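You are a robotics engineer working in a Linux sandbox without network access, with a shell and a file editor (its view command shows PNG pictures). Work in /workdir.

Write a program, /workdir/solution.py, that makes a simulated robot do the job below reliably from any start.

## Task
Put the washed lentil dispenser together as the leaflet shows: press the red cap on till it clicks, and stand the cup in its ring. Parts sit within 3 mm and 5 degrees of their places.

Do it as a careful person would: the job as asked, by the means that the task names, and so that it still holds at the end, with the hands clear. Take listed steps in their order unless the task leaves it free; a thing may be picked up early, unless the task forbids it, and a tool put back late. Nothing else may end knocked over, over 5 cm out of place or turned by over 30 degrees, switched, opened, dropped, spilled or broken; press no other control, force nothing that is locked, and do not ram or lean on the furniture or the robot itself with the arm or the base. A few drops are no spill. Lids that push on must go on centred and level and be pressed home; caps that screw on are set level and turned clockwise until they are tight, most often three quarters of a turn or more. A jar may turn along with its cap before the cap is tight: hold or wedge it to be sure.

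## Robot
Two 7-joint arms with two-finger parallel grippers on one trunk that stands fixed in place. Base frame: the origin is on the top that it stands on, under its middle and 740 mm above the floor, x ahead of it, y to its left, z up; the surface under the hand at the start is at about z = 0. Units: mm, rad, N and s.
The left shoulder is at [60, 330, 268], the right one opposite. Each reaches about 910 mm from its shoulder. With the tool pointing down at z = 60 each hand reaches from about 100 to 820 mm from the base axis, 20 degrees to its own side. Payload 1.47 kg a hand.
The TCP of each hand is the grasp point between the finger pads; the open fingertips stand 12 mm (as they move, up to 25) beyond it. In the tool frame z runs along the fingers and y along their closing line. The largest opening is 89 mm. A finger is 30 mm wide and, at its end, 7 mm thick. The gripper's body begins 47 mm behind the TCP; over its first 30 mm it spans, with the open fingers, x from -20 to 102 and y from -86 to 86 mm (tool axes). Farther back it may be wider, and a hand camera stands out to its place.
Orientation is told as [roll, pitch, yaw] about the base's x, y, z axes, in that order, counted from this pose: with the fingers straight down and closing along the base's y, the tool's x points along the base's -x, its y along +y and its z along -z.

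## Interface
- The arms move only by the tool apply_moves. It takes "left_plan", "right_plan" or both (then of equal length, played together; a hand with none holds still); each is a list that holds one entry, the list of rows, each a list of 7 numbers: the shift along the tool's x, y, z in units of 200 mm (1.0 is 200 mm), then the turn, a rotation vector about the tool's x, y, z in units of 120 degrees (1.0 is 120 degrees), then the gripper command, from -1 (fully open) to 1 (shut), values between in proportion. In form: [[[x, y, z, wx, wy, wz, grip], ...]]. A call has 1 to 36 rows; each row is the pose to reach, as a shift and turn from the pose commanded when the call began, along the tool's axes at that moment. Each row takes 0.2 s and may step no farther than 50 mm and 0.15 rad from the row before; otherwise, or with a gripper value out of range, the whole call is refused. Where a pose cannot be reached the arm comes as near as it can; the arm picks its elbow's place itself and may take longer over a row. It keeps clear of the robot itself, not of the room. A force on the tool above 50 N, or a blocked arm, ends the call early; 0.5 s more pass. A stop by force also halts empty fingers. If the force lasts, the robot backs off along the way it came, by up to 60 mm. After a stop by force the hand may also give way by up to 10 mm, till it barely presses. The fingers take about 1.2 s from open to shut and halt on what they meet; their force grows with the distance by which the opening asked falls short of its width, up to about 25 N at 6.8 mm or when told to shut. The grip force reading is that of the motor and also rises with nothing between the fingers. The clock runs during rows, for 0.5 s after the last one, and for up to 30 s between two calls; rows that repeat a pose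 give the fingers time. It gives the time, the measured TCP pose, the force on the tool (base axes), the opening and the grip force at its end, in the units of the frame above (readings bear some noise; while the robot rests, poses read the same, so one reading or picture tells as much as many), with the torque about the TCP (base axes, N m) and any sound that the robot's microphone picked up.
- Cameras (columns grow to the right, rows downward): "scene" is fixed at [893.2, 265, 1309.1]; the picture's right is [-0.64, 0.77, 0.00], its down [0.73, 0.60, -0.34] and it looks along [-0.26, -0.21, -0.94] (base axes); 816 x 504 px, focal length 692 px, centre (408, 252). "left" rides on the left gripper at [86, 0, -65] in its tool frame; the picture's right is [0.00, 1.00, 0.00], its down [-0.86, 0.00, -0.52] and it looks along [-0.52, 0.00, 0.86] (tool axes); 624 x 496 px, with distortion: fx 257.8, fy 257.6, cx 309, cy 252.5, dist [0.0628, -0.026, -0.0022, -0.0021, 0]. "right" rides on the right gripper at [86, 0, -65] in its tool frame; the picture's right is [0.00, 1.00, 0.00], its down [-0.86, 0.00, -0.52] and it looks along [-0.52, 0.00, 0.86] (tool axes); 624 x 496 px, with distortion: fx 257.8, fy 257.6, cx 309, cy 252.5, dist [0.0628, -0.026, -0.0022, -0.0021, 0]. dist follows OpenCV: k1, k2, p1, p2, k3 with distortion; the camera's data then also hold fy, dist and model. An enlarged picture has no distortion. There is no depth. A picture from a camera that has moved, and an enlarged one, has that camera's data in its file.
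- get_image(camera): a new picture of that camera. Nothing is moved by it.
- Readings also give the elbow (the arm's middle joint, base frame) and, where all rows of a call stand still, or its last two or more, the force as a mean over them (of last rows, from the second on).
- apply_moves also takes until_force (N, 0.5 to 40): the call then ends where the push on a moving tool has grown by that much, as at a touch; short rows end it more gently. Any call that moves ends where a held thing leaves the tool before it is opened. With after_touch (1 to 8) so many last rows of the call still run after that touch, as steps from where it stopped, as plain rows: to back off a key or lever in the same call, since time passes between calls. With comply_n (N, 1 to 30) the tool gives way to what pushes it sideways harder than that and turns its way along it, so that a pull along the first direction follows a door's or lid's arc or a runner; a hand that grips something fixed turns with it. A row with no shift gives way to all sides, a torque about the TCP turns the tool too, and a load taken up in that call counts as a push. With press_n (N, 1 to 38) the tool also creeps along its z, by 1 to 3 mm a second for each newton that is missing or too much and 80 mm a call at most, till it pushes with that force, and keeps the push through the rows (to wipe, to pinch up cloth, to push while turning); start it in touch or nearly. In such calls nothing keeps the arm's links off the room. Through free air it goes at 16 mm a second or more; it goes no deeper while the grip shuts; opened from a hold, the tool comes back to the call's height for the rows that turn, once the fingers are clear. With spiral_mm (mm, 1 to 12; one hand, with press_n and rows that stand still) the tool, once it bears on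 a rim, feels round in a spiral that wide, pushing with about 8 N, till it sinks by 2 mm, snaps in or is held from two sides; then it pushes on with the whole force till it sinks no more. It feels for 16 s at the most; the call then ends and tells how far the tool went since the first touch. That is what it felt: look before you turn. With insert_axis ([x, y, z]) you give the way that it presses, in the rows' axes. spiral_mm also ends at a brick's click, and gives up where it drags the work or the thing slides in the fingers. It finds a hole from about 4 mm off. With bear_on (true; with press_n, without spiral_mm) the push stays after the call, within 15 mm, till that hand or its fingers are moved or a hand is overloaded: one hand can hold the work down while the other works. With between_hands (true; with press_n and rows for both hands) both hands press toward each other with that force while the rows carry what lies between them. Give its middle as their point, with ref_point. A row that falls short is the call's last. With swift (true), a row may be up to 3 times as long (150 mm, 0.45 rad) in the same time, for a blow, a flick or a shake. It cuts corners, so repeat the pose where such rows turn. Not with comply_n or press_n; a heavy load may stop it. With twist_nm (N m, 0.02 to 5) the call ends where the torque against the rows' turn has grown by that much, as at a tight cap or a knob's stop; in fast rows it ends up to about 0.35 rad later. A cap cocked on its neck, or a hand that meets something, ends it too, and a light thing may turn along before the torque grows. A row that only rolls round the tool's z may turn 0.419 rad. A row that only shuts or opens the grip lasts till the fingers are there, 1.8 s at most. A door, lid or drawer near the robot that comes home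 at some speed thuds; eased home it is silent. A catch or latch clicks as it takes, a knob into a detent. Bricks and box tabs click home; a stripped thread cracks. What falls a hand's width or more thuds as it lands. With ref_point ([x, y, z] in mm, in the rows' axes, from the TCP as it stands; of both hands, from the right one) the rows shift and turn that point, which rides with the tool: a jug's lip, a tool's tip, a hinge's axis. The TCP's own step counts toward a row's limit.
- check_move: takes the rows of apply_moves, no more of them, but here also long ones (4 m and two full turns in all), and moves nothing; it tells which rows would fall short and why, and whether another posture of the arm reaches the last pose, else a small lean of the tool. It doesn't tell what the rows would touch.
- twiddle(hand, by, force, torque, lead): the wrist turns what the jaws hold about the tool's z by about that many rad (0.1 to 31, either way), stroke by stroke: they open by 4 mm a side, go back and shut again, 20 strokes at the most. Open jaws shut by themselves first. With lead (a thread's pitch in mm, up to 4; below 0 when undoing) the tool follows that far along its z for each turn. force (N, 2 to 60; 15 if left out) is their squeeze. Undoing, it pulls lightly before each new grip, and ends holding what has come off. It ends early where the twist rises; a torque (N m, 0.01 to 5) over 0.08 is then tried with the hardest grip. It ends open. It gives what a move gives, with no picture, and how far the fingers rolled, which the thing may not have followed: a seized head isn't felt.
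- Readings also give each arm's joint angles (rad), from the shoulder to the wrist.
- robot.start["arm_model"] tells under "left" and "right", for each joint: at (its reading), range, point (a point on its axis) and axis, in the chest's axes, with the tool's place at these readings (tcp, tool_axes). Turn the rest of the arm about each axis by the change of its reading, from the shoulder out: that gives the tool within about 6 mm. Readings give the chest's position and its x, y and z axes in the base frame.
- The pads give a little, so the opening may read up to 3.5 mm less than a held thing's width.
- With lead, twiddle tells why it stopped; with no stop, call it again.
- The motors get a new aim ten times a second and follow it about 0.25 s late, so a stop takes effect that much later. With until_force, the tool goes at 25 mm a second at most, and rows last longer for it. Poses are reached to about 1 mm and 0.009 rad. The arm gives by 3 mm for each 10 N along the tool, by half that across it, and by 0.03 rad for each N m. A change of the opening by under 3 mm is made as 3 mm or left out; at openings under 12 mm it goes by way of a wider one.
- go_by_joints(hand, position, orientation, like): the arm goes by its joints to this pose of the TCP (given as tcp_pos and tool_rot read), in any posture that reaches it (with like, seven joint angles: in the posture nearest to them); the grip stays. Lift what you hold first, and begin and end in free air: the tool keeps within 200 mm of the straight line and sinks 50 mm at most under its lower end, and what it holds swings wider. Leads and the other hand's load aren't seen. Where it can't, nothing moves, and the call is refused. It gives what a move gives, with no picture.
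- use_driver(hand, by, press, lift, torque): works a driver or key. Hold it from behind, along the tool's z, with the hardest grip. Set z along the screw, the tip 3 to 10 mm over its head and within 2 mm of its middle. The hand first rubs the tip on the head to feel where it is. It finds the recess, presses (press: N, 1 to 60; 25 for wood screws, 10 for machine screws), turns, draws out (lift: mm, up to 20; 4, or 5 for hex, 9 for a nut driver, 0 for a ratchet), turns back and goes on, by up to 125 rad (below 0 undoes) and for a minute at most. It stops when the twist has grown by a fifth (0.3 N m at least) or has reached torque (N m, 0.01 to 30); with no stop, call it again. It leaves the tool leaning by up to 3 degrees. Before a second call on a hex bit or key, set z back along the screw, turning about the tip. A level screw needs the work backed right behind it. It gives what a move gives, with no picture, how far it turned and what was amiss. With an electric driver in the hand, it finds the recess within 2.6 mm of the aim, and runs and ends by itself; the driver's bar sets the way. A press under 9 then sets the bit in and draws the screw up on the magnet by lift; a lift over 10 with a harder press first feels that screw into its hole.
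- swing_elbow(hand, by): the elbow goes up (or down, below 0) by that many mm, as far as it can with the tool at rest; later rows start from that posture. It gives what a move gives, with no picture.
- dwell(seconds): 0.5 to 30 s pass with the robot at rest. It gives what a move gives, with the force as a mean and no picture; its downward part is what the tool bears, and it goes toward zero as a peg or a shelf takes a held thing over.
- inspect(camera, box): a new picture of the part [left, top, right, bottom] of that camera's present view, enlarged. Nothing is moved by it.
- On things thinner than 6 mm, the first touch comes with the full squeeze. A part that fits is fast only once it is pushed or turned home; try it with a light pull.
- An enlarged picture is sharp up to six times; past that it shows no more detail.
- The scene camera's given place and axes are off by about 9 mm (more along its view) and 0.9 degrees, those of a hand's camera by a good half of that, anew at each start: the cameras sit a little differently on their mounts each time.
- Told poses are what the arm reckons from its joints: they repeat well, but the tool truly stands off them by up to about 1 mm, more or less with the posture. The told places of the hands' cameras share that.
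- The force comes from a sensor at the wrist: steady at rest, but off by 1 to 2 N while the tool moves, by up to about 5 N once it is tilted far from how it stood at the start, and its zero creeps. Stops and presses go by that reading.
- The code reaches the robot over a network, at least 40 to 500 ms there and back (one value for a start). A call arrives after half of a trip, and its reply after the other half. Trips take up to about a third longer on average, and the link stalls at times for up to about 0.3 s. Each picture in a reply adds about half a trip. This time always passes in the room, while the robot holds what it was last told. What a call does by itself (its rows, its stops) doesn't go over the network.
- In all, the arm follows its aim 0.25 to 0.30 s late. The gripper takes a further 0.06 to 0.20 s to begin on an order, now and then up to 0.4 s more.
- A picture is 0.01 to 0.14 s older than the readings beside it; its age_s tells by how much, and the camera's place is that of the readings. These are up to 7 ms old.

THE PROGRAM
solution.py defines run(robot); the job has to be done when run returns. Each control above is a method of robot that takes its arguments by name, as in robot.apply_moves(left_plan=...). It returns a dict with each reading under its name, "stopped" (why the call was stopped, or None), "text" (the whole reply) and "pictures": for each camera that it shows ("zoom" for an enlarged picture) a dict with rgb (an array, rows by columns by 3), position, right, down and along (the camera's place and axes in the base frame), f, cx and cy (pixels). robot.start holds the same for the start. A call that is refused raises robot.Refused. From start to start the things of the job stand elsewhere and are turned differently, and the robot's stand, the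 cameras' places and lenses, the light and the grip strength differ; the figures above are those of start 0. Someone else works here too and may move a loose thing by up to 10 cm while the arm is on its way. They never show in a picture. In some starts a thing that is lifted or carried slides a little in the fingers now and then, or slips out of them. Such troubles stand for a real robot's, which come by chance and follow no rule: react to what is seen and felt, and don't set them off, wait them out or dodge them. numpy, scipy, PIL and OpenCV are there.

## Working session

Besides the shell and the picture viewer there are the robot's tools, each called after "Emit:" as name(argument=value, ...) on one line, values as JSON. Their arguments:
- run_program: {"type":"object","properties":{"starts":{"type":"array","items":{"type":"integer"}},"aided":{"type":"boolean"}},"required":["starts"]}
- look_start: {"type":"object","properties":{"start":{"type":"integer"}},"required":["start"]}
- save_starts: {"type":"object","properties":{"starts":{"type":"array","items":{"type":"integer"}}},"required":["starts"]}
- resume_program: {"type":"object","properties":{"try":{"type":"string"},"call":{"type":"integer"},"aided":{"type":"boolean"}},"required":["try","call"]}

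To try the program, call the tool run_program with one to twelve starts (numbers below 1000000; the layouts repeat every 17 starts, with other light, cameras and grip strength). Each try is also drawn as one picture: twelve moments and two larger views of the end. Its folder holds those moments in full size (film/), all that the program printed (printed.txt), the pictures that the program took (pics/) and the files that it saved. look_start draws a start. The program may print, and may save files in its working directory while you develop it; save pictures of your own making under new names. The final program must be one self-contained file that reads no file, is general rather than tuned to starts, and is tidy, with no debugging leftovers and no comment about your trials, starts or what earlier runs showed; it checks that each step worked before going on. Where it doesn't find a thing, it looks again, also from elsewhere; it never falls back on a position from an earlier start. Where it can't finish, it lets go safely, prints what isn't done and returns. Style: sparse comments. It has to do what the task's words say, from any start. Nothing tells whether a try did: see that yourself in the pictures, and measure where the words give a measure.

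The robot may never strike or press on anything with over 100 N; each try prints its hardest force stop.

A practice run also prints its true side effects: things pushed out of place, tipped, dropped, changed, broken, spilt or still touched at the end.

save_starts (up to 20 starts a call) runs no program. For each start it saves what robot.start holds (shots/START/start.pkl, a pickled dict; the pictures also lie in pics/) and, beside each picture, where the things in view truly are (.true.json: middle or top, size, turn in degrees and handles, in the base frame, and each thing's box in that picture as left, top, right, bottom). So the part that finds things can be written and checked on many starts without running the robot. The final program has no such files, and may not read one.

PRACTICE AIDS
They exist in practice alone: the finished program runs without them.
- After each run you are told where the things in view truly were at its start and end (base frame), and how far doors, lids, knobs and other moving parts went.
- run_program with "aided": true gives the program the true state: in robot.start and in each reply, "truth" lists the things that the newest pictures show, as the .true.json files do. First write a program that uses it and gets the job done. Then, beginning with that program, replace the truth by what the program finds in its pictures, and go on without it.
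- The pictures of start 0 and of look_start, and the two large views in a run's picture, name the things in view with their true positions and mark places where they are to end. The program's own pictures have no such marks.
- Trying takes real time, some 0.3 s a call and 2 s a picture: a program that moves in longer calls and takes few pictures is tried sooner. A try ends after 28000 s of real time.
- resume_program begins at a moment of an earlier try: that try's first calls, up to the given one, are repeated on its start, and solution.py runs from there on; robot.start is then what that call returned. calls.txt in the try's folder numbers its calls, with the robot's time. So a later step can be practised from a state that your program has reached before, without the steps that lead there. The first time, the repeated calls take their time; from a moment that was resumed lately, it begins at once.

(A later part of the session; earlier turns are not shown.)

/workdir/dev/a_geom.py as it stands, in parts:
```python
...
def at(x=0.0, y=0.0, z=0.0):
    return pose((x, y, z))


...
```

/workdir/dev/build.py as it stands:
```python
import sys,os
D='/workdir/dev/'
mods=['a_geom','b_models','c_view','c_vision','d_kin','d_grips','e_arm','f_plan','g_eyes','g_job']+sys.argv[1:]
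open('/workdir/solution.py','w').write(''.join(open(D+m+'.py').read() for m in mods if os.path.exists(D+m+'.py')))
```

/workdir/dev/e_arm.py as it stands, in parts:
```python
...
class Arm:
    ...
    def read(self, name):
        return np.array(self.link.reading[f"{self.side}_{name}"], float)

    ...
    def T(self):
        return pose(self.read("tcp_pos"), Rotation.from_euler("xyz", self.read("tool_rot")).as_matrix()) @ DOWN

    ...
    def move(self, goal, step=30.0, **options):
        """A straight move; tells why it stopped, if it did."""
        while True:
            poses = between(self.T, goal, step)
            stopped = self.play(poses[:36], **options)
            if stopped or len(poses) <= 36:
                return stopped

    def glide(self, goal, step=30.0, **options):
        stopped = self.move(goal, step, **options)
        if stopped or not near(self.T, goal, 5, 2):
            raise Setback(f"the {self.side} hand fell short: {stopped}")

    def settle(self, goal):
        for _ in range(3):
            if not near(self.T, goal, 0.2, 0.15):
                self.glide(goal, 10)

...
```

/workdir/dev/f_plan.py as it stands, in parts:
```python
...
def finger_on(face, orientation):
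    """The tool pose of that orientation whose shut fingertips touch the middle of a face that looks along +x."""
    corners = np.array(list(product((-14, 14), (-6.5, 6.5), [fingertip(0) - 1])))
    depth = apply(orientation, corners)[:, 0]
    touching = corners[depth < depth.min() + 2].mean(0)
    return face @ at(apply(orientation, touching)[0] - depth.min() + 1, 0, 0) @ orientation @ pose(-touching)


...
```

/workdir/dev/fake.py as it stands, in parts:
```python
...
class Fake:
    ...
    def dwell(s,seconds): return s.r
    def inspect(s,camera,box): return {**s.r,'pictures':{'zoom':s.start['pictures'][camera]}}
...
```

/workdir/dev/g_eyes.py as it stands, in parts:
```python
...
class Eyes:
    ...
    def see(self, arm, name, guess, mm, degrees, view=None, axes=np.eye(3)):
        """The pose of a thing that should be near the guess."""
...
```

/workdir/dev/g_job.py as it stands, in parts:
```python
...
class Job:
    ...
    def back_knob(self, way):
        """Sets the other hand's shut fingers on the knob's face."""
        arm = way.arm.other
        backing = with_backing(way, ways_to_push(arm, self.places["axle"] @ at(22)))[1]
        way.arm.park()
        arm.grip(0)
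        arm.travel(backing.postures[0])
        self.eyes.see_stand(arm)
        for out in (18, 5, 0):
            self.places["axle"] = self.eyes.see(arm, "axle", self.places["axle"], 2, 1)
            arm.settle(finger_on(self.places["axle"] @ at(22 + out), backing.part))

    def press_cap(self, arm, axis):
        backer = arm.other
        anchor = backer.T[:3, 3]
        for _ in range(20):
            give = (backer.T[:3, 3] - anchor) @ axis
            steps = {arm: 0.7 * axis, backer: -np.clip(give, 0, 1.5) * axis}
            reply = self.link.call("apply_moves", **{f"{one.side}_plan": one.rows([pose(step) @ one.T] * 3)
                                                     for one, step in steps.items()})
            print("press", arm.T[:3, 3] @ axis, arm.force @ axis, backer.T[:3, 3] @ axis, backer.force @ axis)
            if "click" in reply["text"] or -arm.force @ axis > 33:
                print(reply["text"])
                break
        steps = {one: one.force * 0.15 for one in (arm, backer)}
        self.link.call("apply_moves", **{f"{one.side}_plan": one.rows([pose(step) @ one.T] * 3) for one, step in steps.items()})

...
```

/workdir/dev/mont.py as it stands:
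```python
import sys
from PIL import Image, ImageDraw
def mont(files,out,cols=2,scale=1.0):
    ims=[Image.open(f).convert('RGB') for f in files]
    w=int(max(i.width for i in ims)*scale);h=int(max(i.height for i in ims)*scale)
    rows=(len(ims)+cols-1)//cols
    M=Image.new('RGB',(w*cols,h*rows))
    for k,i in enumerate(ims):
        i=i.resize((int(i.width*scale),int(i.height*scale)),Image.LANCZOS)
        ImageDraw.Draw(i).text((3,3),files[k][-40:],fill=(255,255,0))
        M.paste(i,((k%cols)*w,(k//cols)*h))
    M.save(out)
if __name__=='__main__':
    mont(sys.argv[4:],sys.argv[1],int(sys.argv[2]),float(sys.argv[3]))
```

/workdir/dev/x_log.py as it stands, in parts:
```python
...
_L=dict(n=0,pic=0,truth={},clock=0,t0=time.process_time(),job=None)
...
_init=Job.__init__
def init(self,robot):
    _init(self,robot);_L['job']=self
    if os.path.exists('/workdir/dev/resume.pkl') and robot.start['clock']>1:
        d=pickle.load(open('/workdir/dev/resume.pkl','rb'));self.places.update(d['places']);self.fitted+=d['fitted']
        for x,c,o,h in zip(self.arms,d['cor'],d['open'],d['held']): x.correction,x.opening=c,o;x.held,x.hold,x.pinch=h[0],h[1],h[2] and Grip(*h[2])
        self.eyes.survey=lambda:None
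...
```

```bash
cd /workdir/dev; W=190 ./lg 013_start10 60 300 | tail -90; ls /workdir/runs/013_start10 | grep -v '^o0' | head -30
```

```text
113 PRINT tray before release (np.float64(3.0315203935727553), np.float64(0.5421902209068626))
114   move right 1 {} -> 491,-13.5,50.9 F -0.2,0.3,0 gap 49.9 
118 see stand  q 0.56 seen 0.32 d 1,-1.7,0.7|0.1,0,0 err 0.4,-0.2,-0.3 y 18.9/19 t 0.1/0
119 see tray  q 0.52 seen 0.56 d -1,2.6,0|-0.6,0.4,-1 err -0.2,-0.4,1.8 y 18.3/18 t 0.5/0
120 STATE ['tray'] ('tray',)
120 PLAN housing left cost 0.7 grip [ 0.   0.  77.9] z [ 0.  0. -1.] lean 1 DOWN None
123   move left 1 {} -> 350.1,340,397.6 F 0.5,-0.1,-0.1 gap 71.9 
126 see housing  q 0.87 seen 0.48 d -2,0.9,0.6|0,0.8,0.2 err 0.4,-0.1,-0.6 y -90.1/90 t 0.3/0
129 see housing  q 0.88 seen 0.48 d -0.3,0.1,0.1|0,0,0 err 0.2,-0.1,-0.6 y -90.1/90 t 0.3/0
132 see housing  q 0.85 seen 0.48 d 0,0.2,0.1|0,0.1,0 err 0.2,0.1,-0.5 y -90.0/90 t 0.3/0
136   move left 12 {'until_force': 6} -> 455.5,240.2,86.7 F 0.2,0.1,0 gap 71.9 
138 see housing  q 0.75 seen 0.48 d -0.1,0.3,0.1|0,-0.1,0 err 0.1,0.4,-0.3 y -90.0/90 t 0.3/0
139   move left 1 {} -> 455.6,240,86.6 F 0.2,0,0.4 gap 53.9 
143 see housing held q 0.71 seen 0.48 d 0,0,-0.7|-0.1,0.1,0 err -0.3,0.2,-0.3 y -90.0/90 t 0.4/0
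146 see housing held q 0.73 seen 0.48 d -0.4,0.3,0.6|0,-0.2,0.2 err 0,0.4,0 y -160.9/19 t 0.4/1
147 see stand  q 0.68 seen 0.21 d 0.3,-1.1,0.4|0,0,-0.4 err 0.7,-1.3,0.1 y 18.5/19 t 0.0/0
153 see housing held q 0.77 seen 0.48 d 0.2,0.1,0.3|0,0,-0.2 err 0.3,-0.4,-0.1 y -161.3/19 t 0.2/0
153 see stand  q 0.63 seen 0.18 d 0.2,-0.1,0.2|0,0,0 err 0.9,-1.4,0.3 y 18.5/19 t 0.0/0
157   move left 13 {'until_force': 5} -> 471.8,48.5,171.5 F 0.1,0.5,0.6 gap 53.9 stopped in row 13 (left hand): the force on the tool changed by as much as was asked; the commanded pose now 
159 see housing held q 0.77 seen 0.48 d -0.1,0.1,0|0,0,0 err 0.6,0.5,-0.2 y -161.7/18 t 0.1/0
159 see stand  q 0.65 seen 0.18 d 0.1,0.1,0|0,0,0 err 0.9,-1.1,0.1 y 18.5/19 t 0.0/0
159 PRINT housing before release (np.float64(4.086599525439826), np.float64(0.20268459111711049))
160   move left 1 {} -> 471.6,48.1,171.6 F 0.9,0.1,0.1 gap 72.5 
164 see stand  q 0.69 seen 0.19 d 0,-0.2,-0.1|0,0,0 err 0.7,-1.5,0 y 18.5/19 t 0.0/0
165 see housing  q 0.82 seen 0.44 d -0.6,0.2,-5.5|-0.4,0,0.1 err 0,-0.2,-0.8 y -161.6/19 t 0.3/0
165 STATE ['tray', 'housing'] ('housing',)
165 PLAN wheel left cost 0.7 grip [ 0.   0.  36.5] z [ 0.  0. -1.] lean 7 DOWN None
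166   move left 1 {} -> 472.1,48,256.6 F 0.4,0,-0.4 gap 16.4 
169 see wheel  q 0.69 seen 0.68 d -0.7,0.7,2|0.4,0.2,0.2 err 0.4,0.2,0 y 89.9/0 t 7.5/90
172 see wheel  q 0.71 seen 0.65 d 0,0.1,-0.5|0.2,-0.1,0 err 0.4,0.3,-0.5 y 89.9/0 t 7.4/90
175 see wheel  q 0.70 seen 0.67 d 0,0.5,-0.1|-0.1,-0.2,0 err 0.4,0.8,-0.6 y 89.9/0 t 7.2/90
179   move left 12 {'until_force': 6} -> 460.7,340.6,75.1 F 0.3,-0.2,0 gap 16.4 
181 see wheel  q 0.66 seen 0.62 d 0,0.1,0.2|0.2,-0.3,-0.1 err 0.4,0.9,-0.4 y 89.8/0 t 6.9/90
182   move left 1 {} -> 460.6,340.8,75.1 F 0.5,-0.1,-0.1 gap 2.8 
186 see wheel held q 0.73 seen 0.40 d -0.1,0.5,-0.4|-0.2,0.3,-0.5 err 1.2,0.3,-0.4 y 89.3/0 t 7.2/90
189 see wheel held q 0.71 seen 0.43 d 0.8,1.2,0.7|-0.1,-0.5,0 err -0.7,-0.1,-0.5 y -161.7/93 t 0.7/90
190 see stand  q 0.61 seen 0.26 d -0.1,-0.3,-0.6|0,0.1,0.1 err 0.7,-1.7,-0.6 y 18.6/19 t 0.0/0
196 see wheel held q 0.71 seen 0.40 d -0.1,-0.8,-0.2|0,0.2,0 err -0.8,-0.2,-1.2 y -161.6/13 t 0.4/90
196 see housing  q 0.76 seen 0.29 d -0.5,-0.5,0.7|0,-0.1,-0.1 err -0.5,-0.9,-0.6 y -161.6/19 t 0.4/0
201 see wheel held q 0.70 seen 0.42 d -0.1,0.4,-0.1|-0.1,-0.1,0 err -0.3,-0.5,-0.4 y -161.6/-132 t 0.5/90
201 see housing  q 0.76 seen 0.29 d -0.6,-0.2,0.9|0,-0.1,0.1 err -0.6,-0.6,-0.5 y -161.5/19 t 0.3/0
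205   move left 36 {'until_force': 5} -> 470.2,48.9,181.8 F 0.4,-0.7,0.1 gap 2.8 
206   move left 6 {'until_force': 5} -> 470.9,48.9,173.8 F 0.3,-0.3,0.1 gap 2.8 
208 see wheel held q 0.58 seen 0.09 d 0.5,0.1,-0.6|-0.8,1.4,-0.5 err -0.6,0,-1.3 y -162.1/-119 t 1.3/90
208 see housing  q 0.77 seen 0.34 d -0.3,0.3,0.7|0,-0.1,0 err -0.3,-0.1,-0.6 y -161.6/19 t 0.3/0
208 PRINT wheel before release (np.float64(0.7341193040420416), np.float64(1.3385231255499113))
209   move left 1 {} -> 471,49,173.9 F 0.2,0,0.2 gap 16.7 
213 see stand  q 0.64 seen 0.25 d 0.2,-0.3,0.1|0,0,0 err 0.9,-2,-0.5 y 18.6/19 t 0.1/0
214 see wheel  q 0.60 seen 0.40 d -0.1,-0.7,-0.4|0.5,-0.9,0.5 err -0.5,-0.9,-0.7 y -161.6/-70 t 0.5/90
214 STATE ['tray', 'housing', 'wheel'] ('wheel',)
214 PLAN axle left cost 2.0 grip [24.2 -4.4 16.5] z [-0.2  0.3 -1. ] lean 11 DOWN None
215   move left 1 {} -> 470.9,48.4,258.5 F 0.2,-0.3,-0.2 gap 56.1 
218 see axle  q 0.63 seen 0.61 d -1.4,-0.5,2.8|0,7.7,-0.7 err 0.8,-1,-0.9 y 89.9/89 t 3.3/90
221 see axle  q 0.68 seen 0.61 d -0.4,0.4,0.6|0,2,0 err 0.5,-0.6,-0.3 y 89.9/89 t 1.4/90
224 see axle  q 0.70 seen 0.55 d -0.3,-0.2,-0.1|-0.1,0.5,0 err 0.2,-0.8,-0.4 y 89.9/89 t 0.8/90
228   move left 12 {'until_force': 6} -> 544.5,363.4,43.5 F 0.4,-0.1,-0.1 gap 56.1 
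230 see axle  q 0.70 seen 0.46 d -0.5,-0.2,-0.1|0,0.2,0 err -0.3,-1,-0.5 y 89.9/89 t 0.7/90
231   move left 1 {} -> 545.9,364,44.2 F 3,1.1,0.8 gap 39.7 
235 see axle held q 0.69 seen 0.41 d 1.2,0.7,0|1.6,0.2,-1.1 err 0.3,-0.8,-0.4 y 89.1/-31 t 1.7/92
239 see axle held q 0.72 seen 0.41 d 0.7,0.6,-0.2|-0.8,-0.4,0 err 0.7,-1.1,-0.1 y -161.5/111 t 1.4/90
240 see stand  q 0.41 seen 0.32 d 0,0.5,0.1|0,0.1,0.1 err 1,-1.5,-0.4 y 18.7/19 t 0.1/0
246 see axle held q 0.73 seen 0.41 d 0,0.2,-0.1|-0.1,0,0 err 0.6,-0.8,0.5 y -161.9/113 t 0.7/90
246 see housing  q 0.60 seen 0.39 d 0.1,-0.2,1.5|0.2,0,0.1 err 0.5,-0.4,0.3 y -161.4/19 t 0.2/0
251 see axle held q 0.72 seen 0.41 d -0.1,0.1,-0.2|-0.1,-0.1,0 err 1,-0.2,0.4 y -161.4/120 t 0.5/90
251 see housing  q 0.61 seen 0.38 d 0,0,1.4|0.2,0,0.1 err 0.4,-0.3,0.2 y -161.3/19 t 0.2/0
255   move left 36 {'until_force': 5} -> 398.8,29.3,153.7 F 0.6,-0.7,0 gap 37.2 
256   move left 16 {'until_force': 5} -> 419.1,34.8,153.8 F -2.1,-1.2,1.2 gap 37.2 
258 see axle held q 0.67 seen 0.35 d 0.1,0,0.3|0.1,-0.4,-0.2 err 0.7,-0.5,-0.1 y -161.7/100 t 0.2/90
258 see housing  q 0.72 seen 0.25 d 0.9,-0.1,2|-0.1,0.8,-0.3 err 0.8,-0.1,-0.2 y -161.7/19 t 0.9/1
258 PRINT axle before release (np.float64(3.120610666607818), np.float64(1.1277664875069842))
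259   move left 1 {} -> 420.1,36,153.5 F 0.6,-0.5,1 gap 56.4 
263 see stand  q 0.45 seen 0.33 d -0.2,0.2,0.6|0,-0.1,-0.1 err 0.7,-1.3,0.2 y 18.7/19 t 0.1/0
264 see axle  q 0.68 seen 0.41 d -1,-0.6,-1.7|0.3,-1,0.5 err 0.2,-0.8,0.1 y -161.3/171 t 1.3/89
264 STATE ['tray', 'housing', 'wheel', 'axle'] ('axle',)
264 PLAN cap left cost 4.4 grip [-16.5   0.   22.7] z [ 0.  0. -1.] lean 0 DOWN None
265   move left 1 {} -> 397.8,49.2,234.4 F 0.6,-0.5,0.6 gap 36.3 
268 see cap  q 0.76 seen 0.72 d -2.1,1.1,2.1|-0.2,0,1.2 err 0.5,-0.4,-0.3 y 90.7/1 t 0.6/90
271 see cap  q 0.77 seen 0.73 d 0.2,0.2,0.4|0.1,0,0.2 err 0.8,-0.2,0.1 y 90.9/1 t 0.5/90
274 see cap  q 0.80 seen 0.76 d 0,-0.1,-0.1|-0.1,0,0 err 0.8,-0.3,0.1 y 90.8/1 t 0.6/90
278   move left 12 {'until_force': 6} -> 584.9,222.9,43.2 F 0.5,-0.1,0.2 gap 36.3 
280 see cap  q 0.81 seen 0.80 d 0.1,0.4,-0.2|0.2,0,-0.1 err 0.8,0.1,-0.1 y 90.8/1 t 0.3/90
281   move left 1 {} -> 584.6,223,43.2 F -0.7,0,0.4 gap 22.0 
285 see cap held q 0.85 seen 0.61 d 0.4,0.5,-0.3|0.2,0,-0.2 err 0.3,-0.3,-0.4 y 90.6/2 t 0.2/90
288   move right 1 {} -> 350.2,-339.7,397.9 F 0.1,0.4,0.4 gap 0.0 
291 see stand  q 0.46 seen 0.33 d -0.3,0.7,0|0,-0.1,0.1 err 0.3,-0.7,0.1 y 18.8/19 t 0.1/0
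292 see axle  q 0.63 seen 0.32 d 0.1,0.4,0|0,0,0.1 err -0.4,0.3,0 y -161.0/171 t 1.4/89
297 see axle  q 0.00 seen 0.00 d 0,0,0|0,0,0 err -0.4,0.3,0 y -161.0/171 t 1.4/89
297 do SETBACK the axle is not where it should be
297 Traceback (most recent call last):
297 END
calls.txt
film
film.png
log.txt
pics
printed.txt
solution.py
state0060.pkl
state0120.pkl
state0165.pkl
state0214.pkl
state0264.pkl
```

View /workdir/start0/pics/000_scene.png

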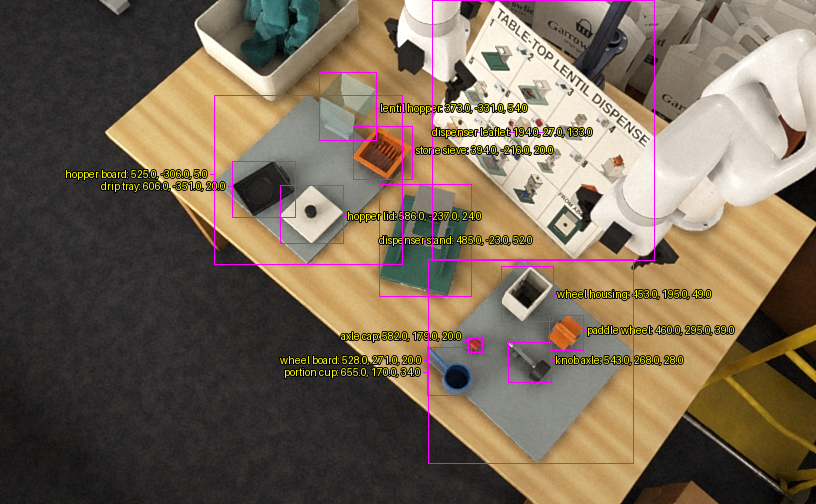

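```bash
cd /workdir/dev; python - <<'E'
s=open('g_job.py').read()
s=s.replace('''        for out in (18, 5, 0):
            self.places["axle"] = self.eyes.see(arm, "axle", self.places["axle"], 2, 1)
            arm.settle(finger_on(self.places["axle"] @ at(22 + out), backing.part))
''','''        self.places["axle"] = self.eyes.see(arm, "axle", self.places["axle"], 2, 1)
        arm.glide(finger_on(self.places["axle"] @ at(40), backing.part))
        arm.settle(finger_on(self.places["axle"] @ at(26), backing.part))
        arm.move(finger_on(self.places["axle"] @ at(20), backing.part), 0.7, until_force=1.5)
''')
s=s.replace('''print("press", arm.T[:3, 3] @ axis, arm.force @ axis, backer.T[:3, 3] @ axis, backer.force @ axis)''','''print("press %.1f %.1f %.1f %.1f" % (arm.T[:3, 3] @ axis, arm.force @ axis, backer.T[:3, 3] @ axis, backer.force @ axis))''')
open('g_job.py','w').write(s)
E
cp ../runs/013_start10/state0264.pkl resume.pkl; python build.py x_log; sed -n 260,270p ../runs/013_start10/calls.txt | cut -c1-150
```

```text
260 375.2 s apply_moves
261 376.6 s apply_moves
262 377.8 s dwell
263 378.0 s inspect
264 378.4 s inspect
265 400.6 s apply_moves
266 402.3 s go_by_joints
267 403.5 s dwell
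268 403.7 s inspect
269 405.0 s apply_moves
270 406.2 s dwell
```

Emit:
resume_program(try="013_start10", call=264, aided=true)

```text
start 10: the program ran to its end; ended at 379 s after 0 calls; force stops 0; side effects: none; picture: runs/014_start10/film.png
truly, at the start (base frame, mm): dispenser stand middle [471.0, 48.0, 52.0], turned 19.0 degrees; drip tray middle [653.0, -345.0, 20.0], turned -162.0 degrees; wheel housing middle [455.0, 240.0, 49.0], turned 90.0 degrees; paddle wheel middle [456.0, 340.0, 39.0], turned 0.0 degrees; knob axle middle [540.0, 318.0, 28.0], turned 92.0 degrees; lentil hopper middle [368.0, -327.0, 52.0], turned 24.0 degrees; stone sieve middle [569.0, -185.0, 20.0], turned 163.0 degrees; hopper lid middle [637.0, -25.0, 15.0], turned 167.0 degrees; portion cup middle [663.0, 139.0, 24.0], turned 7.0 degrees; axle cap middle [584.0, 231.0, 20.0], turned -179.0 degrees; dispenser leaflet middle [194.0, -13.0, 133.0], turned 90.0 degrees; wheel board middle [525.0, 320.0, 20.0], turned 90.0 degrees; hopper board middle [532.0, -260.0, 5.0], turned 93.0 degrees
truly, at the end (base frame, mm): dispenser stand middle [471.0, 48.0, 52.0], turned 19.0 degrees; drip tray middle [475.0, 39.0, 25.0], turned 18.0 degrees; wheel housing middle [471.0, 50.0, 129.0], turned 19.0 degrees; paddle wheel middle [472.0, 50.0, 137.0], turned 114.0 degrees; knob axle middle [464.0, 47.0, 137.0], turned 171.0 degrees; lentil hopper middle [368.0, -327.0, 52.0], turned 24.0 degrees; stone sieve middle [569.0, -185.0, 20.0], turned 163.0 degrees; hopper lid middle [637.0, -25.0, 15.0], turned 167.0 degrees; portion cup middle [663.0, 139.0, 24.0], turned 7.0 degrees; axle cap middle [584.0, 231.0, 20.0], turned 1.0 degrees; dispenser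 leaflet middle [194.0, -13.0, 133.0], turned 90.0 degrees; wheel board middle [522.0, 319.0, 20.0], turned 91.0 degrees; hopper board middle [532.0, -260.0, 5.0], turned 93.0 degrees; teal t-shirt middle [287.0, -554.0, 40.0], its own corners (two of the hem, then the upper outer ends) [[226.0, -580.0, 5.0], [277.0, -533.0, 5.0], [394.0, -566.0, 5.0], [311.0, -594.0, 5.0]], the middle of its top edge [303.0, -573.0, 83.0], 17% lying open; clothes basket middle [305.0, -542.0, 45.0], turned 90.0 degrees
KeyError: 'right'
calls 0 clock 0 cpu 0
```

```bash
cd /workdir/dev; python - <<'E'
s=open('x_log.py').read()
s=s.replace('''    _init(self,robot);_L['job']=self
''','''    if robot.start['clock']>1:
        robot.start['pictures']={s:robot.get_image(camera=s)['pictures'][s] for s in('left','right')}
    _init(self,robot);_L['job']=self
''')
open('x_log.py','w').write(s)
E
python build.py x_log
```

```text
(no output)
```

Emit:
resume_program(try="013_start10", call=264, aided=true)

```text
start 10: the program ran to its end; ended at 523 s after 104 calls; force stops 0; side effects: none; picture: runs/015_start10/film.png
truly, at the start (base frame, mm): dispenser stand middle [471.0, 48.0, 52.0], turned 19.0 degrees; drip tray middle [653.0, -345.0, 20.0], turned -162.0 degrees; wheel housing middle [455.0, 240.0, 49.0], turned 90.0 degrees; paddle wheel middle [456.0, 340.0, 39.0], turned 0.0 degrees; knob axle middle [540.0, 318.0, 28.0], turned 92.0 degrees; lentil hopper middle [368.0, -327.0, 52.0], turned 24.0 degrees; stone sieve middle [569.0, -185.0, 20.0], turned 163.0 degrees; hopper lid middle [637.0, -25.0, 15.0], turned 167.0 degrees; portion cup middle [663.0, 139.0, 24.0], turned 7.0 degrees; axle cap middle [584.0, 231.0, 20.0], turned -179.0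 degrees; dispenser leaflet middle [194.0, -13.0, 133.0], turned 90.0 degrees; wheel board middle [525.0, 320.0, 20.0], turned 90.0 degrees; hopper board middle [532.0, -260.0, 5.0], turned 93.0 degrees
truly, at the end (base frame, mm): dispenser stand middle [472.0, 48.0, 52.0], turned 19.0 degrees; drip tray middle [475.0, 39.0, 25.0], turned 18.0 degrees; wheel housing middle [472.0, 50.0, 129.0], turned 19.0 degrees; paddle wheel middle [471.0, 50.0, 137.0], turned 109.0 degrees; knob axle middle [466.0, 48.0, 137.0], turned 108.0 degrees; lentil hopper middle [368.0, -327.0, 52.0], turned 24.0 degrees; stone sieve middle [569.0, -185.0, 20.0], turned 163.0 degrees; hopper lid middle [637.0, -25.0, 15.0], turned 167.0 degrees; portion cup middle [663.0, 139.0, 24.0], turned 7.0 degrees; axle cap middle [646.0, 43.0, 9.0], turned -67.0 degrees; dispenser leaflet middle [194.0, -13.0, 133.0], turned 90.0 degrees; teal t-shirt middle [287.0, -554.0, 40.0], its own corners (two of the hem, then the upper outer ends) [[226.0, -580.0, 5.0], [277.0, -533.0, 5.0], [394.0, -566.0, 5.0], [311.0, -594.0, 5.0]], the middle of its top edge [303.0, -573.0, 83.0], 17% lying open; clothes basket middle [305.0, -542.0, 45.0], turned 90.0 degrees; hopper board middle [532.0, -260.0, 5.0], turned 93.0 degrees
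press -512.6 -2.0 -383.7 1.3
press -512.2 -3.0 -383.4 2.4
press -512.2 -4.0 -383.7 3.4
press -512.2 -4.0 -383.7 3.5
press -511.9 -5.7 -383.9 5.1
press -511.9 -6.0 -383.9 5.1
press -511.2 -6.6 -383.4 6.1
press -511.3 -8.0 -383.6 8.3
press -511.3 -7.9 -383.6 8.4
press -511.0 -8.8 -383.2 8.7
press -511.0 -9.8 -383.5 9.7
press -511.0 -10.6 -383.4 12.2
press -510.5 -11.9 -383.5 13.4
press -510.3 -12.3 -383.3 13.7
press -510.2 -14.3 -383.0 16.6
press -510.4 -14.5 -383.0 18.3
press -510.5 -14.8 -383.4 19.8
press -510.3 -16.9 -383.3 20.6
press -510.6 -16.8 -383.8 22.8
press -510.5 -18.6 -383.8 22.6
cap before release (np.float64(6.784358093950712), np.float64(0.9779032192751776))
<run_path>.Setback: no grip takes the cap to its seat
calls 102 clock 520.4 cpu 122
```

```bash
cd /workdir/dev; W=190 ./lg 015_start10 20 300 | grep -v PRINT | head -50; ls ../runs/015_start10 | tr '\n' ' '
```

```text
21 see cap held q 0.84 seen 0.61 d 0.6,0.2,0.1|0.2,0,0 err 0.5,-0.4,-0.6 y 90.8/1 t 0.1/90
24   move right 1 {} -> 350.1,-339.4,397.8 F 0.1,0.4,0.4 gap 0.0 
27 see stand  q 0.47 seen 0.33 d -0.2,0.9,0|0,-0.1,0.1 err 0.4,-0.4,0.2 y 18.7/19 t 0.1/0
28 see axle  q 0.63 seen 0.32 d 0.1,0.5,-0.1|0,0.1,0.3 err -0.3,0.6,0 y -160.9/171 t 1.4/89
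33   move right 9 {'until_force': 1.5} -> 397.2,30.1,149.6 F -0.5,0.1,0 gap 0.0 stopped in row 7 (right hand): the force on the tool changed by as much as was asked; the commanded pose now l
37 see cap held q 0.83 seen 0.62 d 0.6,0.8,0|0.1,-0.2,0.1 err 0.1,-0.4,0.1 y -161.5/109 t 0.3/90
38 see stand  q 0.46 seen 0.28 d 0.4,-1,-1.1|0,0.1,-0.2 err 0.8,-1.4,-1 y 18.6/19 t 0.1/0
44 see cap held q 0.80 seen 0.64 d 0,0.1,0.3|0.2,-0.5,-0.1 err 0.1,0.2,0 y -161.9/109 t 0.7/90
44 see housing  q 0.70 seen 0.12 d -1.1,-0.1,0.9|0.2,-0.2,0 err -1.1,-0.3,-0.8 y -161.6/19 t 0.3/0
49 see cap held q 0.80 seen 0.60 d 0.2,-0.6,-0.1|0,0,-0.2 err 0,-0.4,0.1 y -161.6/104 t 0.2/90
49 see housing  q 0.64 seen 0.15 d -0.7,-0.6,1.1|0.1,-0.1,0.3 err -0.6,-0.7,-0.7 y -161.3/19 t 0.3/0
53   move left 15 {'until_force': 5} -> 518.6,66.1,159.9 F 1.7,0.4,-0.2 gap 22.0 stopped in row 14 (left hand): the force on the tool changed by as much as was asked; the commanded pose now 
55 see cap held q 0.78 seen 0.64 d -0.8,0.4,0.1|-0.2,0.4,0 err -0.2,0.1,-0.3 y -161.1/103 t 0.8/91
55 see housing  q 0.68 seen 0.15 d -0.7,-0.2,1.1|0.1,-0.2,0.1 err -0.7,-0.3,-0.7 y -161.4/18 t 0.4/0
78 see cap held q 0.81 seen 0.63 d 0.4,-0.3,-0.2|0,0.1,0 err 0.3,-0.4,-0.4 y -160.8/113 t 1.1/90
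78 see housing  q 0.48 seen 0.16 d -2.4,-0.1,1.8|0.1,-0.1,0.2 err -1.4,-0.2,-1 y -161.3/19 t 0.3/3
79   move left 1 {} -> 511,61.5,160.7 F 7.6,-0.9,0.2 gap 35.6 
79   TEXT ['heard: thud']
83 see stand  q 0.53 seen 0.27 d 0.4,-0.1,0.2|0,0,0.1 err 0.3,-1.5,-0.7 y 18.7/19 t 0.1/0
84 see cap  q 0.17 seen 0.72 d 0.2,0.4,-1|-0.4,1.2,0 err -136.1,22,129.6 y -160.7/-67 t 1.2/180
102 plan SETBACK no grip takes the cap to its seat
102 do SETBACK no grip takes the cap to its seat
102 Traceback (most recent call last):
102 END
calls.txt film film.png log.txt o0004.jpg o0007.jpg o0010.jpg o0016.jpg o0021.jpg o0027.jpg o0028.jpg o0037.jpg o0038.jpg o0044.jpg o0049.jpg o0055.jpg o0078.jpg o0083.jpg o0084.jpg pics printed.txt solution.py 
```

View /workdir/runs/015_start10/film.png

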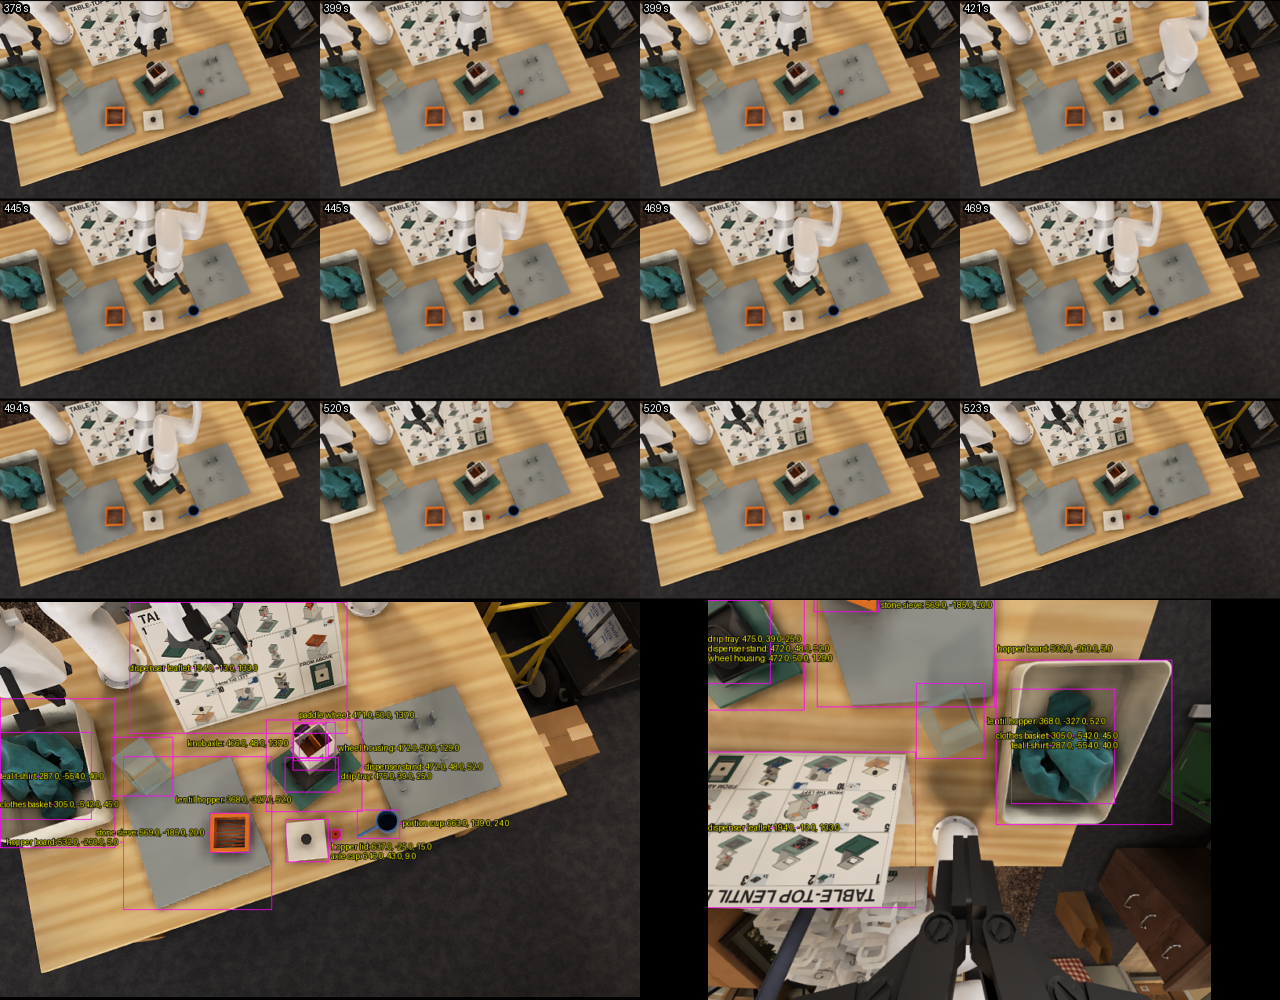

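```bash
cd /workdir/runs/015_start10; python ../../dev/mont.py /tmp/m.png 2 1 o0028.jpg o0049.jpg o0055.jpg o0078.jpg; grep PRINT log.txt | tail -3
```

```text
74 PRINT press -510.6 -16.8 -383.8 22.8
75 PRINT press -510.5 -18.6 -383.8 22.6
78 PRINT cap before release (np.float64(6.784358093950712), np.float64(0.9779032192751776))
```

View /tmp/m.png

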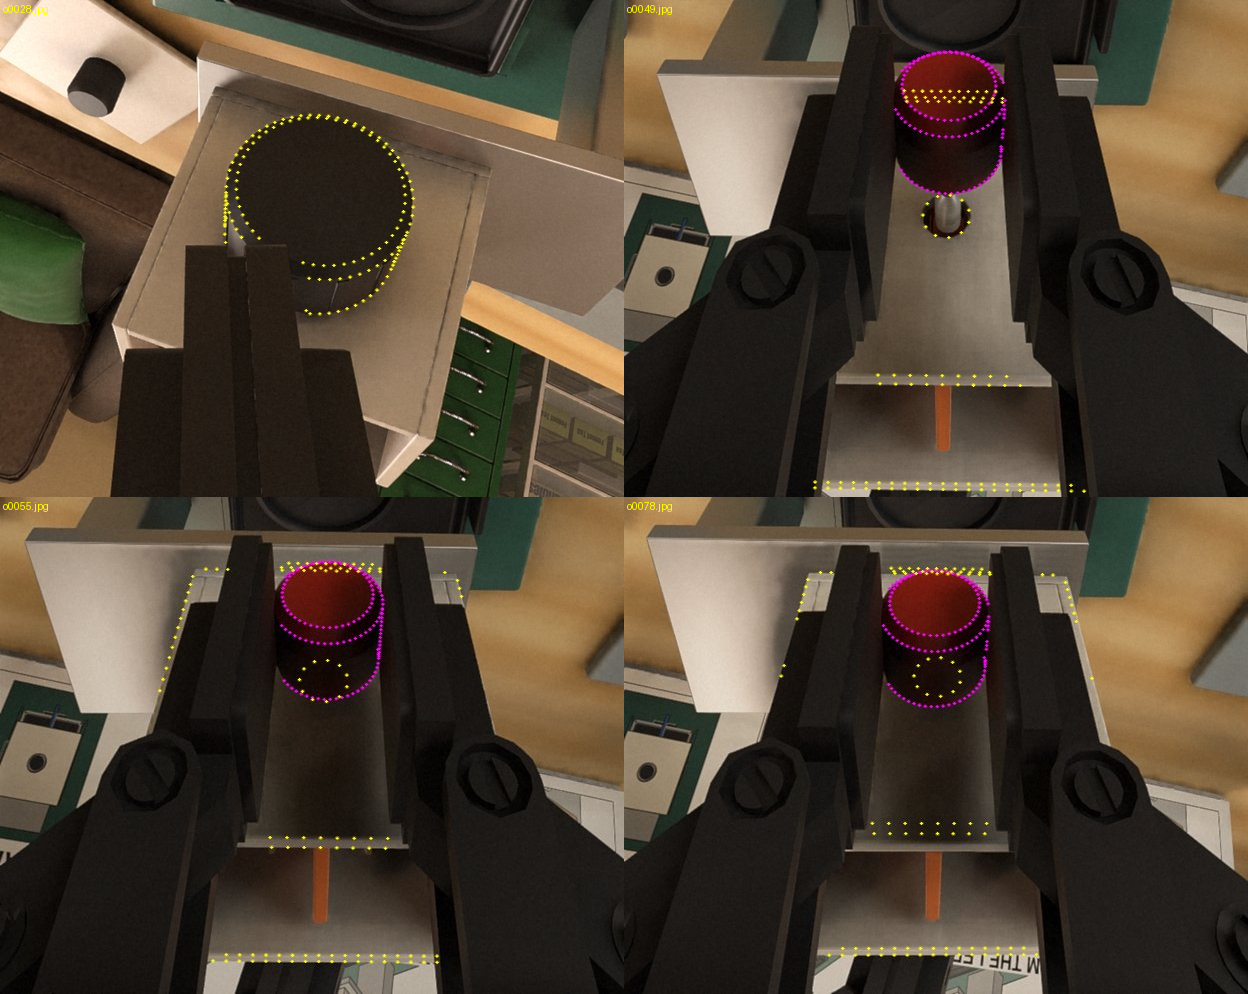

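```bash
cd /workdir/dev; W=190 ./lg 013_start11 225 300 | grep -E "axle|move|housing" | tail -22; sed -n 315,324p ../runs/015_start10/calls.txt; ls /workdir /workdir/shots | tr '\n' ' '
```

```text
231   move left 12 {'until_force': 6} -> 548.3,268.3,44.9 F -0.4,0.3,0.2 gap 56.1 
233 see axle  q 0.61 seen 0.47 d 0.2,-0.2,0.1|0.4,0.2,-0.1 err 1.2,0.5,0.3 y 87.7/126 t 1.3/90
234   move left 1 {} -> 548.6,268.9,45.9 F -0.8,0.2,2.7 gap 37.7 
238 see axle held q 0.63 seen 0.45 d 0.1,-0.1,-0.3|-0.1,1.5,-0.5 err 1.1,-0.1,0.1 y 87.1/-2 t 0.4/90
243 see axle held q 0.66 seen 0.40 d 0.6,-0.9,-0.1|-2.1,1.6,0 err 1.1,1.3,-0.1 y -143.4/87 t 2.6/93
250 see axle held q 0.62 seen 0.40 d 0.6,0.5,-0.8|-0.2,0.3,-0.1 err 1.9,2,0.4 y -143.9/121 t 0.6/90
250 see housing  q 0.47 seen 0.37 d 1.3,-0.1,1.1|0,-0.2,0 err 2.2,2.3,0.3 y -143.6/-144 t 0.3/0
255 see axle held q 0.63 seen 0.40 d -0.1,-0.1,-0.2|0,-0.1,0 err 1.6,1.6,0 y -143.9/130 t 0.2/90
255 see housing  q 0.51 seen 0.36 d 1.1,-0.2,1|0,-0.1,0 err 2.1,2.2,0.1 y -143.6/-144 t 0.3/0
259   move left 36 {'until_force': 5} -> 401.5,-118.5,154.1 F -0.1,0.2,-0.8 gap 37.1 
260   move left 15 {'until_force': 5} -> 418.8,-105.6,155.4 F -0.2,0,-1.3 gap 37.1 
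262 see axle held q 0.63 seen 0.32 d -0.5,-0.1,0.7|0.1,-0.2,0 err 1.4,1.4,0.7 y -143.8/138 t 0.5/90
262 see housing  q 0.70 seen 0.25 d 2.8,1,1.1|-0.2,0.4,0.1 err 3.2,3.6,0.2 y -143.5/-144 t 0.5/1
262 PRINT axle before release (np.float64(3.6498912962385384), np.float64(0.9860736223327146))
263   move left 1 {} -> 418.7,-105.8,155.5 F -0.3,0,-0.1 gap 56.4 
268 see axle  q 0.71 seen 0.41 d -0.6,0.2,-1.7|-0.2,0.3,0 err 1.2,0.8,-0.1 y -143.7/125 t 0.2/90
268 STATE ['tray', 'housing', 'wheel', 'axle'] ('axle',)
269   move left 1 {} -> 391.6,-102.6,236.2 F -0.1,0.2,-0.1 gap 36.4 
282   move left 12 {'until_force': 6} -> 584,127.6,43 F -0.2,0.1,0 gap 36.4 
285   move left 1 {} -> 583.8,127.6,43.3 F -1.3,0.2,0.4 gap 22.1 
292   move right 1 {} -> 350.4,-340.4,398.2 F 0.2,-0.2,-0.2 gap 0.0 
296 see axle  q 0.71 seen 0.27 d 0.4,-0.1,-0.1|0,0,-0.1 err 0.9,-0.4,-0.6 y -144.0/125 t 0.3/90
315 458.3 s inspect
316 459.4 s apply_moves
317 460.4 s apply_moves
318 461.3 s apply_moves
319 464.9 s apply_moves
320 466.1 s dwell
321 466.4 s inspect
322 467.9 s apply_moves
323 469.3 s apply_moves
324 470.6 s apply_moves
/workdir: NOTES.md __pycache__ dev pics runs shots solution.py start0 view  /workdir/shots: 0 1 10 11 12 13 14 15 16 2 3 4 5 6 7 8 9 
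```

```bash
cd /workdir; python dev/mont.py /tmp/m.png 2 1 runs/013_start11/o0255.jpg runs/013_start11/o0262.jpg runs/013_start10/o0258.jpg runs/013_start10/o0264.jpg; ls view | head -50 | tr '\n' ' '
```

```text
m.png m2.png m3.png 
```

View /tmp/m.png

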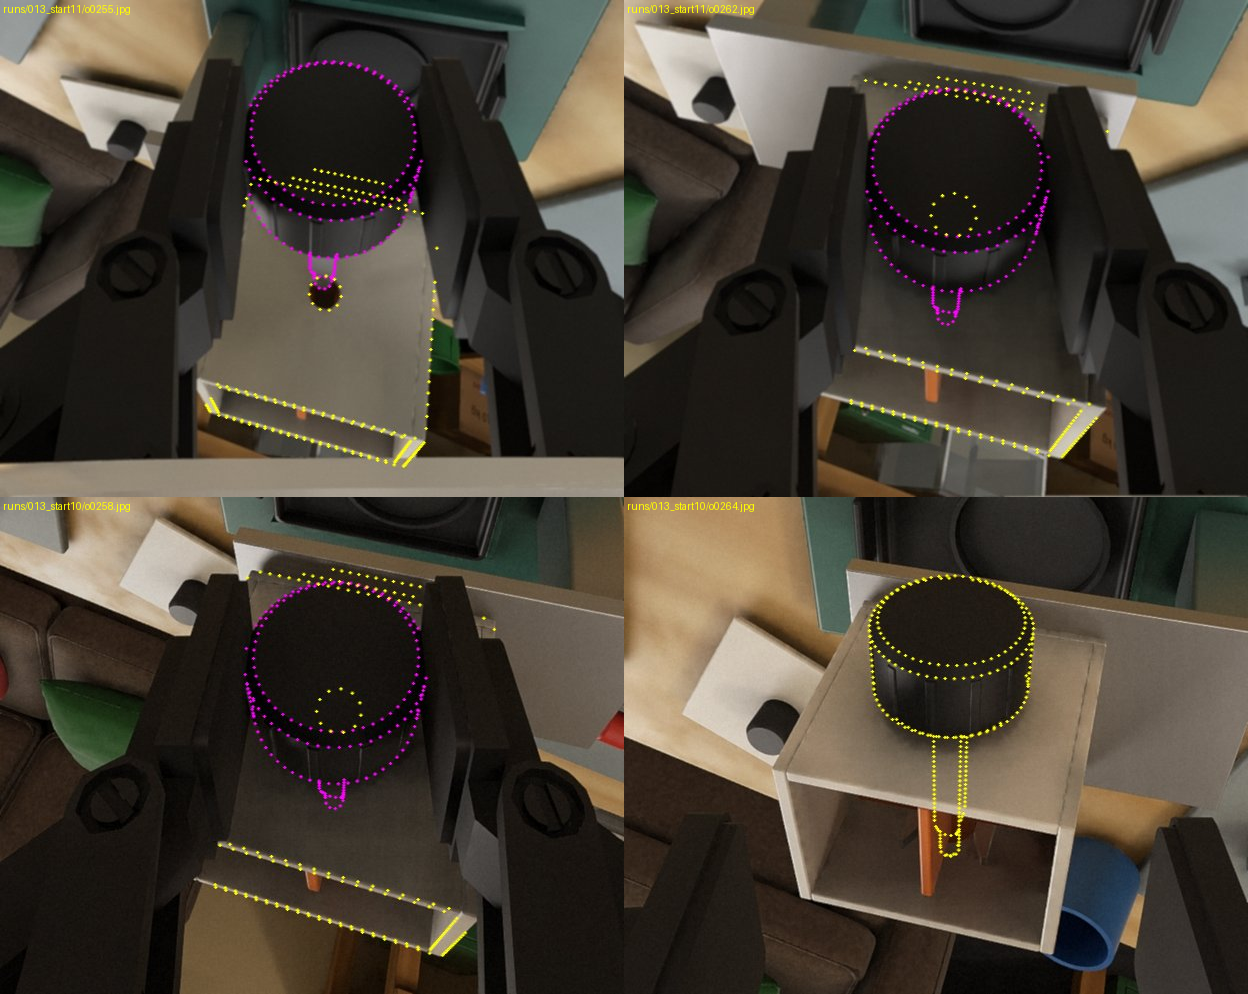

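```bash
cd /workdir/dev; cat > ../solution.py <<'E'
import numpy as np
from scipy.spatial.transform import Rotation
np.set_printoptions(suppress=True,precision=1)
DOWN=np.diag([-1.,1,-1])
def run(robot):
    r=robot.start
    ax=np.array([np.cos(np.radians(-161.3)),np.sin(np.radians(-161.3)),0])
    def R(s): return Rotation.from_euler('xyz',r[s+'_tool_rot']).as_matrix()@DOWN
    def row(s,d,n=3): return [[[*(R(s).T@d/200),0,0,0,1]]*n]
    def show(t): print(t,*['%s %.1f z%.1f F%.1f %s rot %s tq %s'%(s[0],np.dot(r[s+'_tcp_pos'],ax),r[s+'_tcp_pos'][2],np.dot(r[s+'_wrist_force'],ax),np.array(r[s+'_wrist_force']),np.degrees(r[s+'_tool_rot']),np.array(r[s+'_torque'])) for s in('left','right')],[l for l in r['text'].split('\n') if 'heard' in l],r.get('stopped'))
    r=robot.dwell(seconds=.5);show('s')
    for k in range(7):
        r=robot.apply_moves(left_plan=row('left',1.5*ax),right_plan=row('right',-0.7*ax));show(k)
        if k==3: print(r['text'])
        if 'click' in r['text']: break
    r=robot.dwell(seconds=2);show('d')
    robot.inspect(camera='left',box=[230,150,390,330])
E
```

```text
(no output)
```

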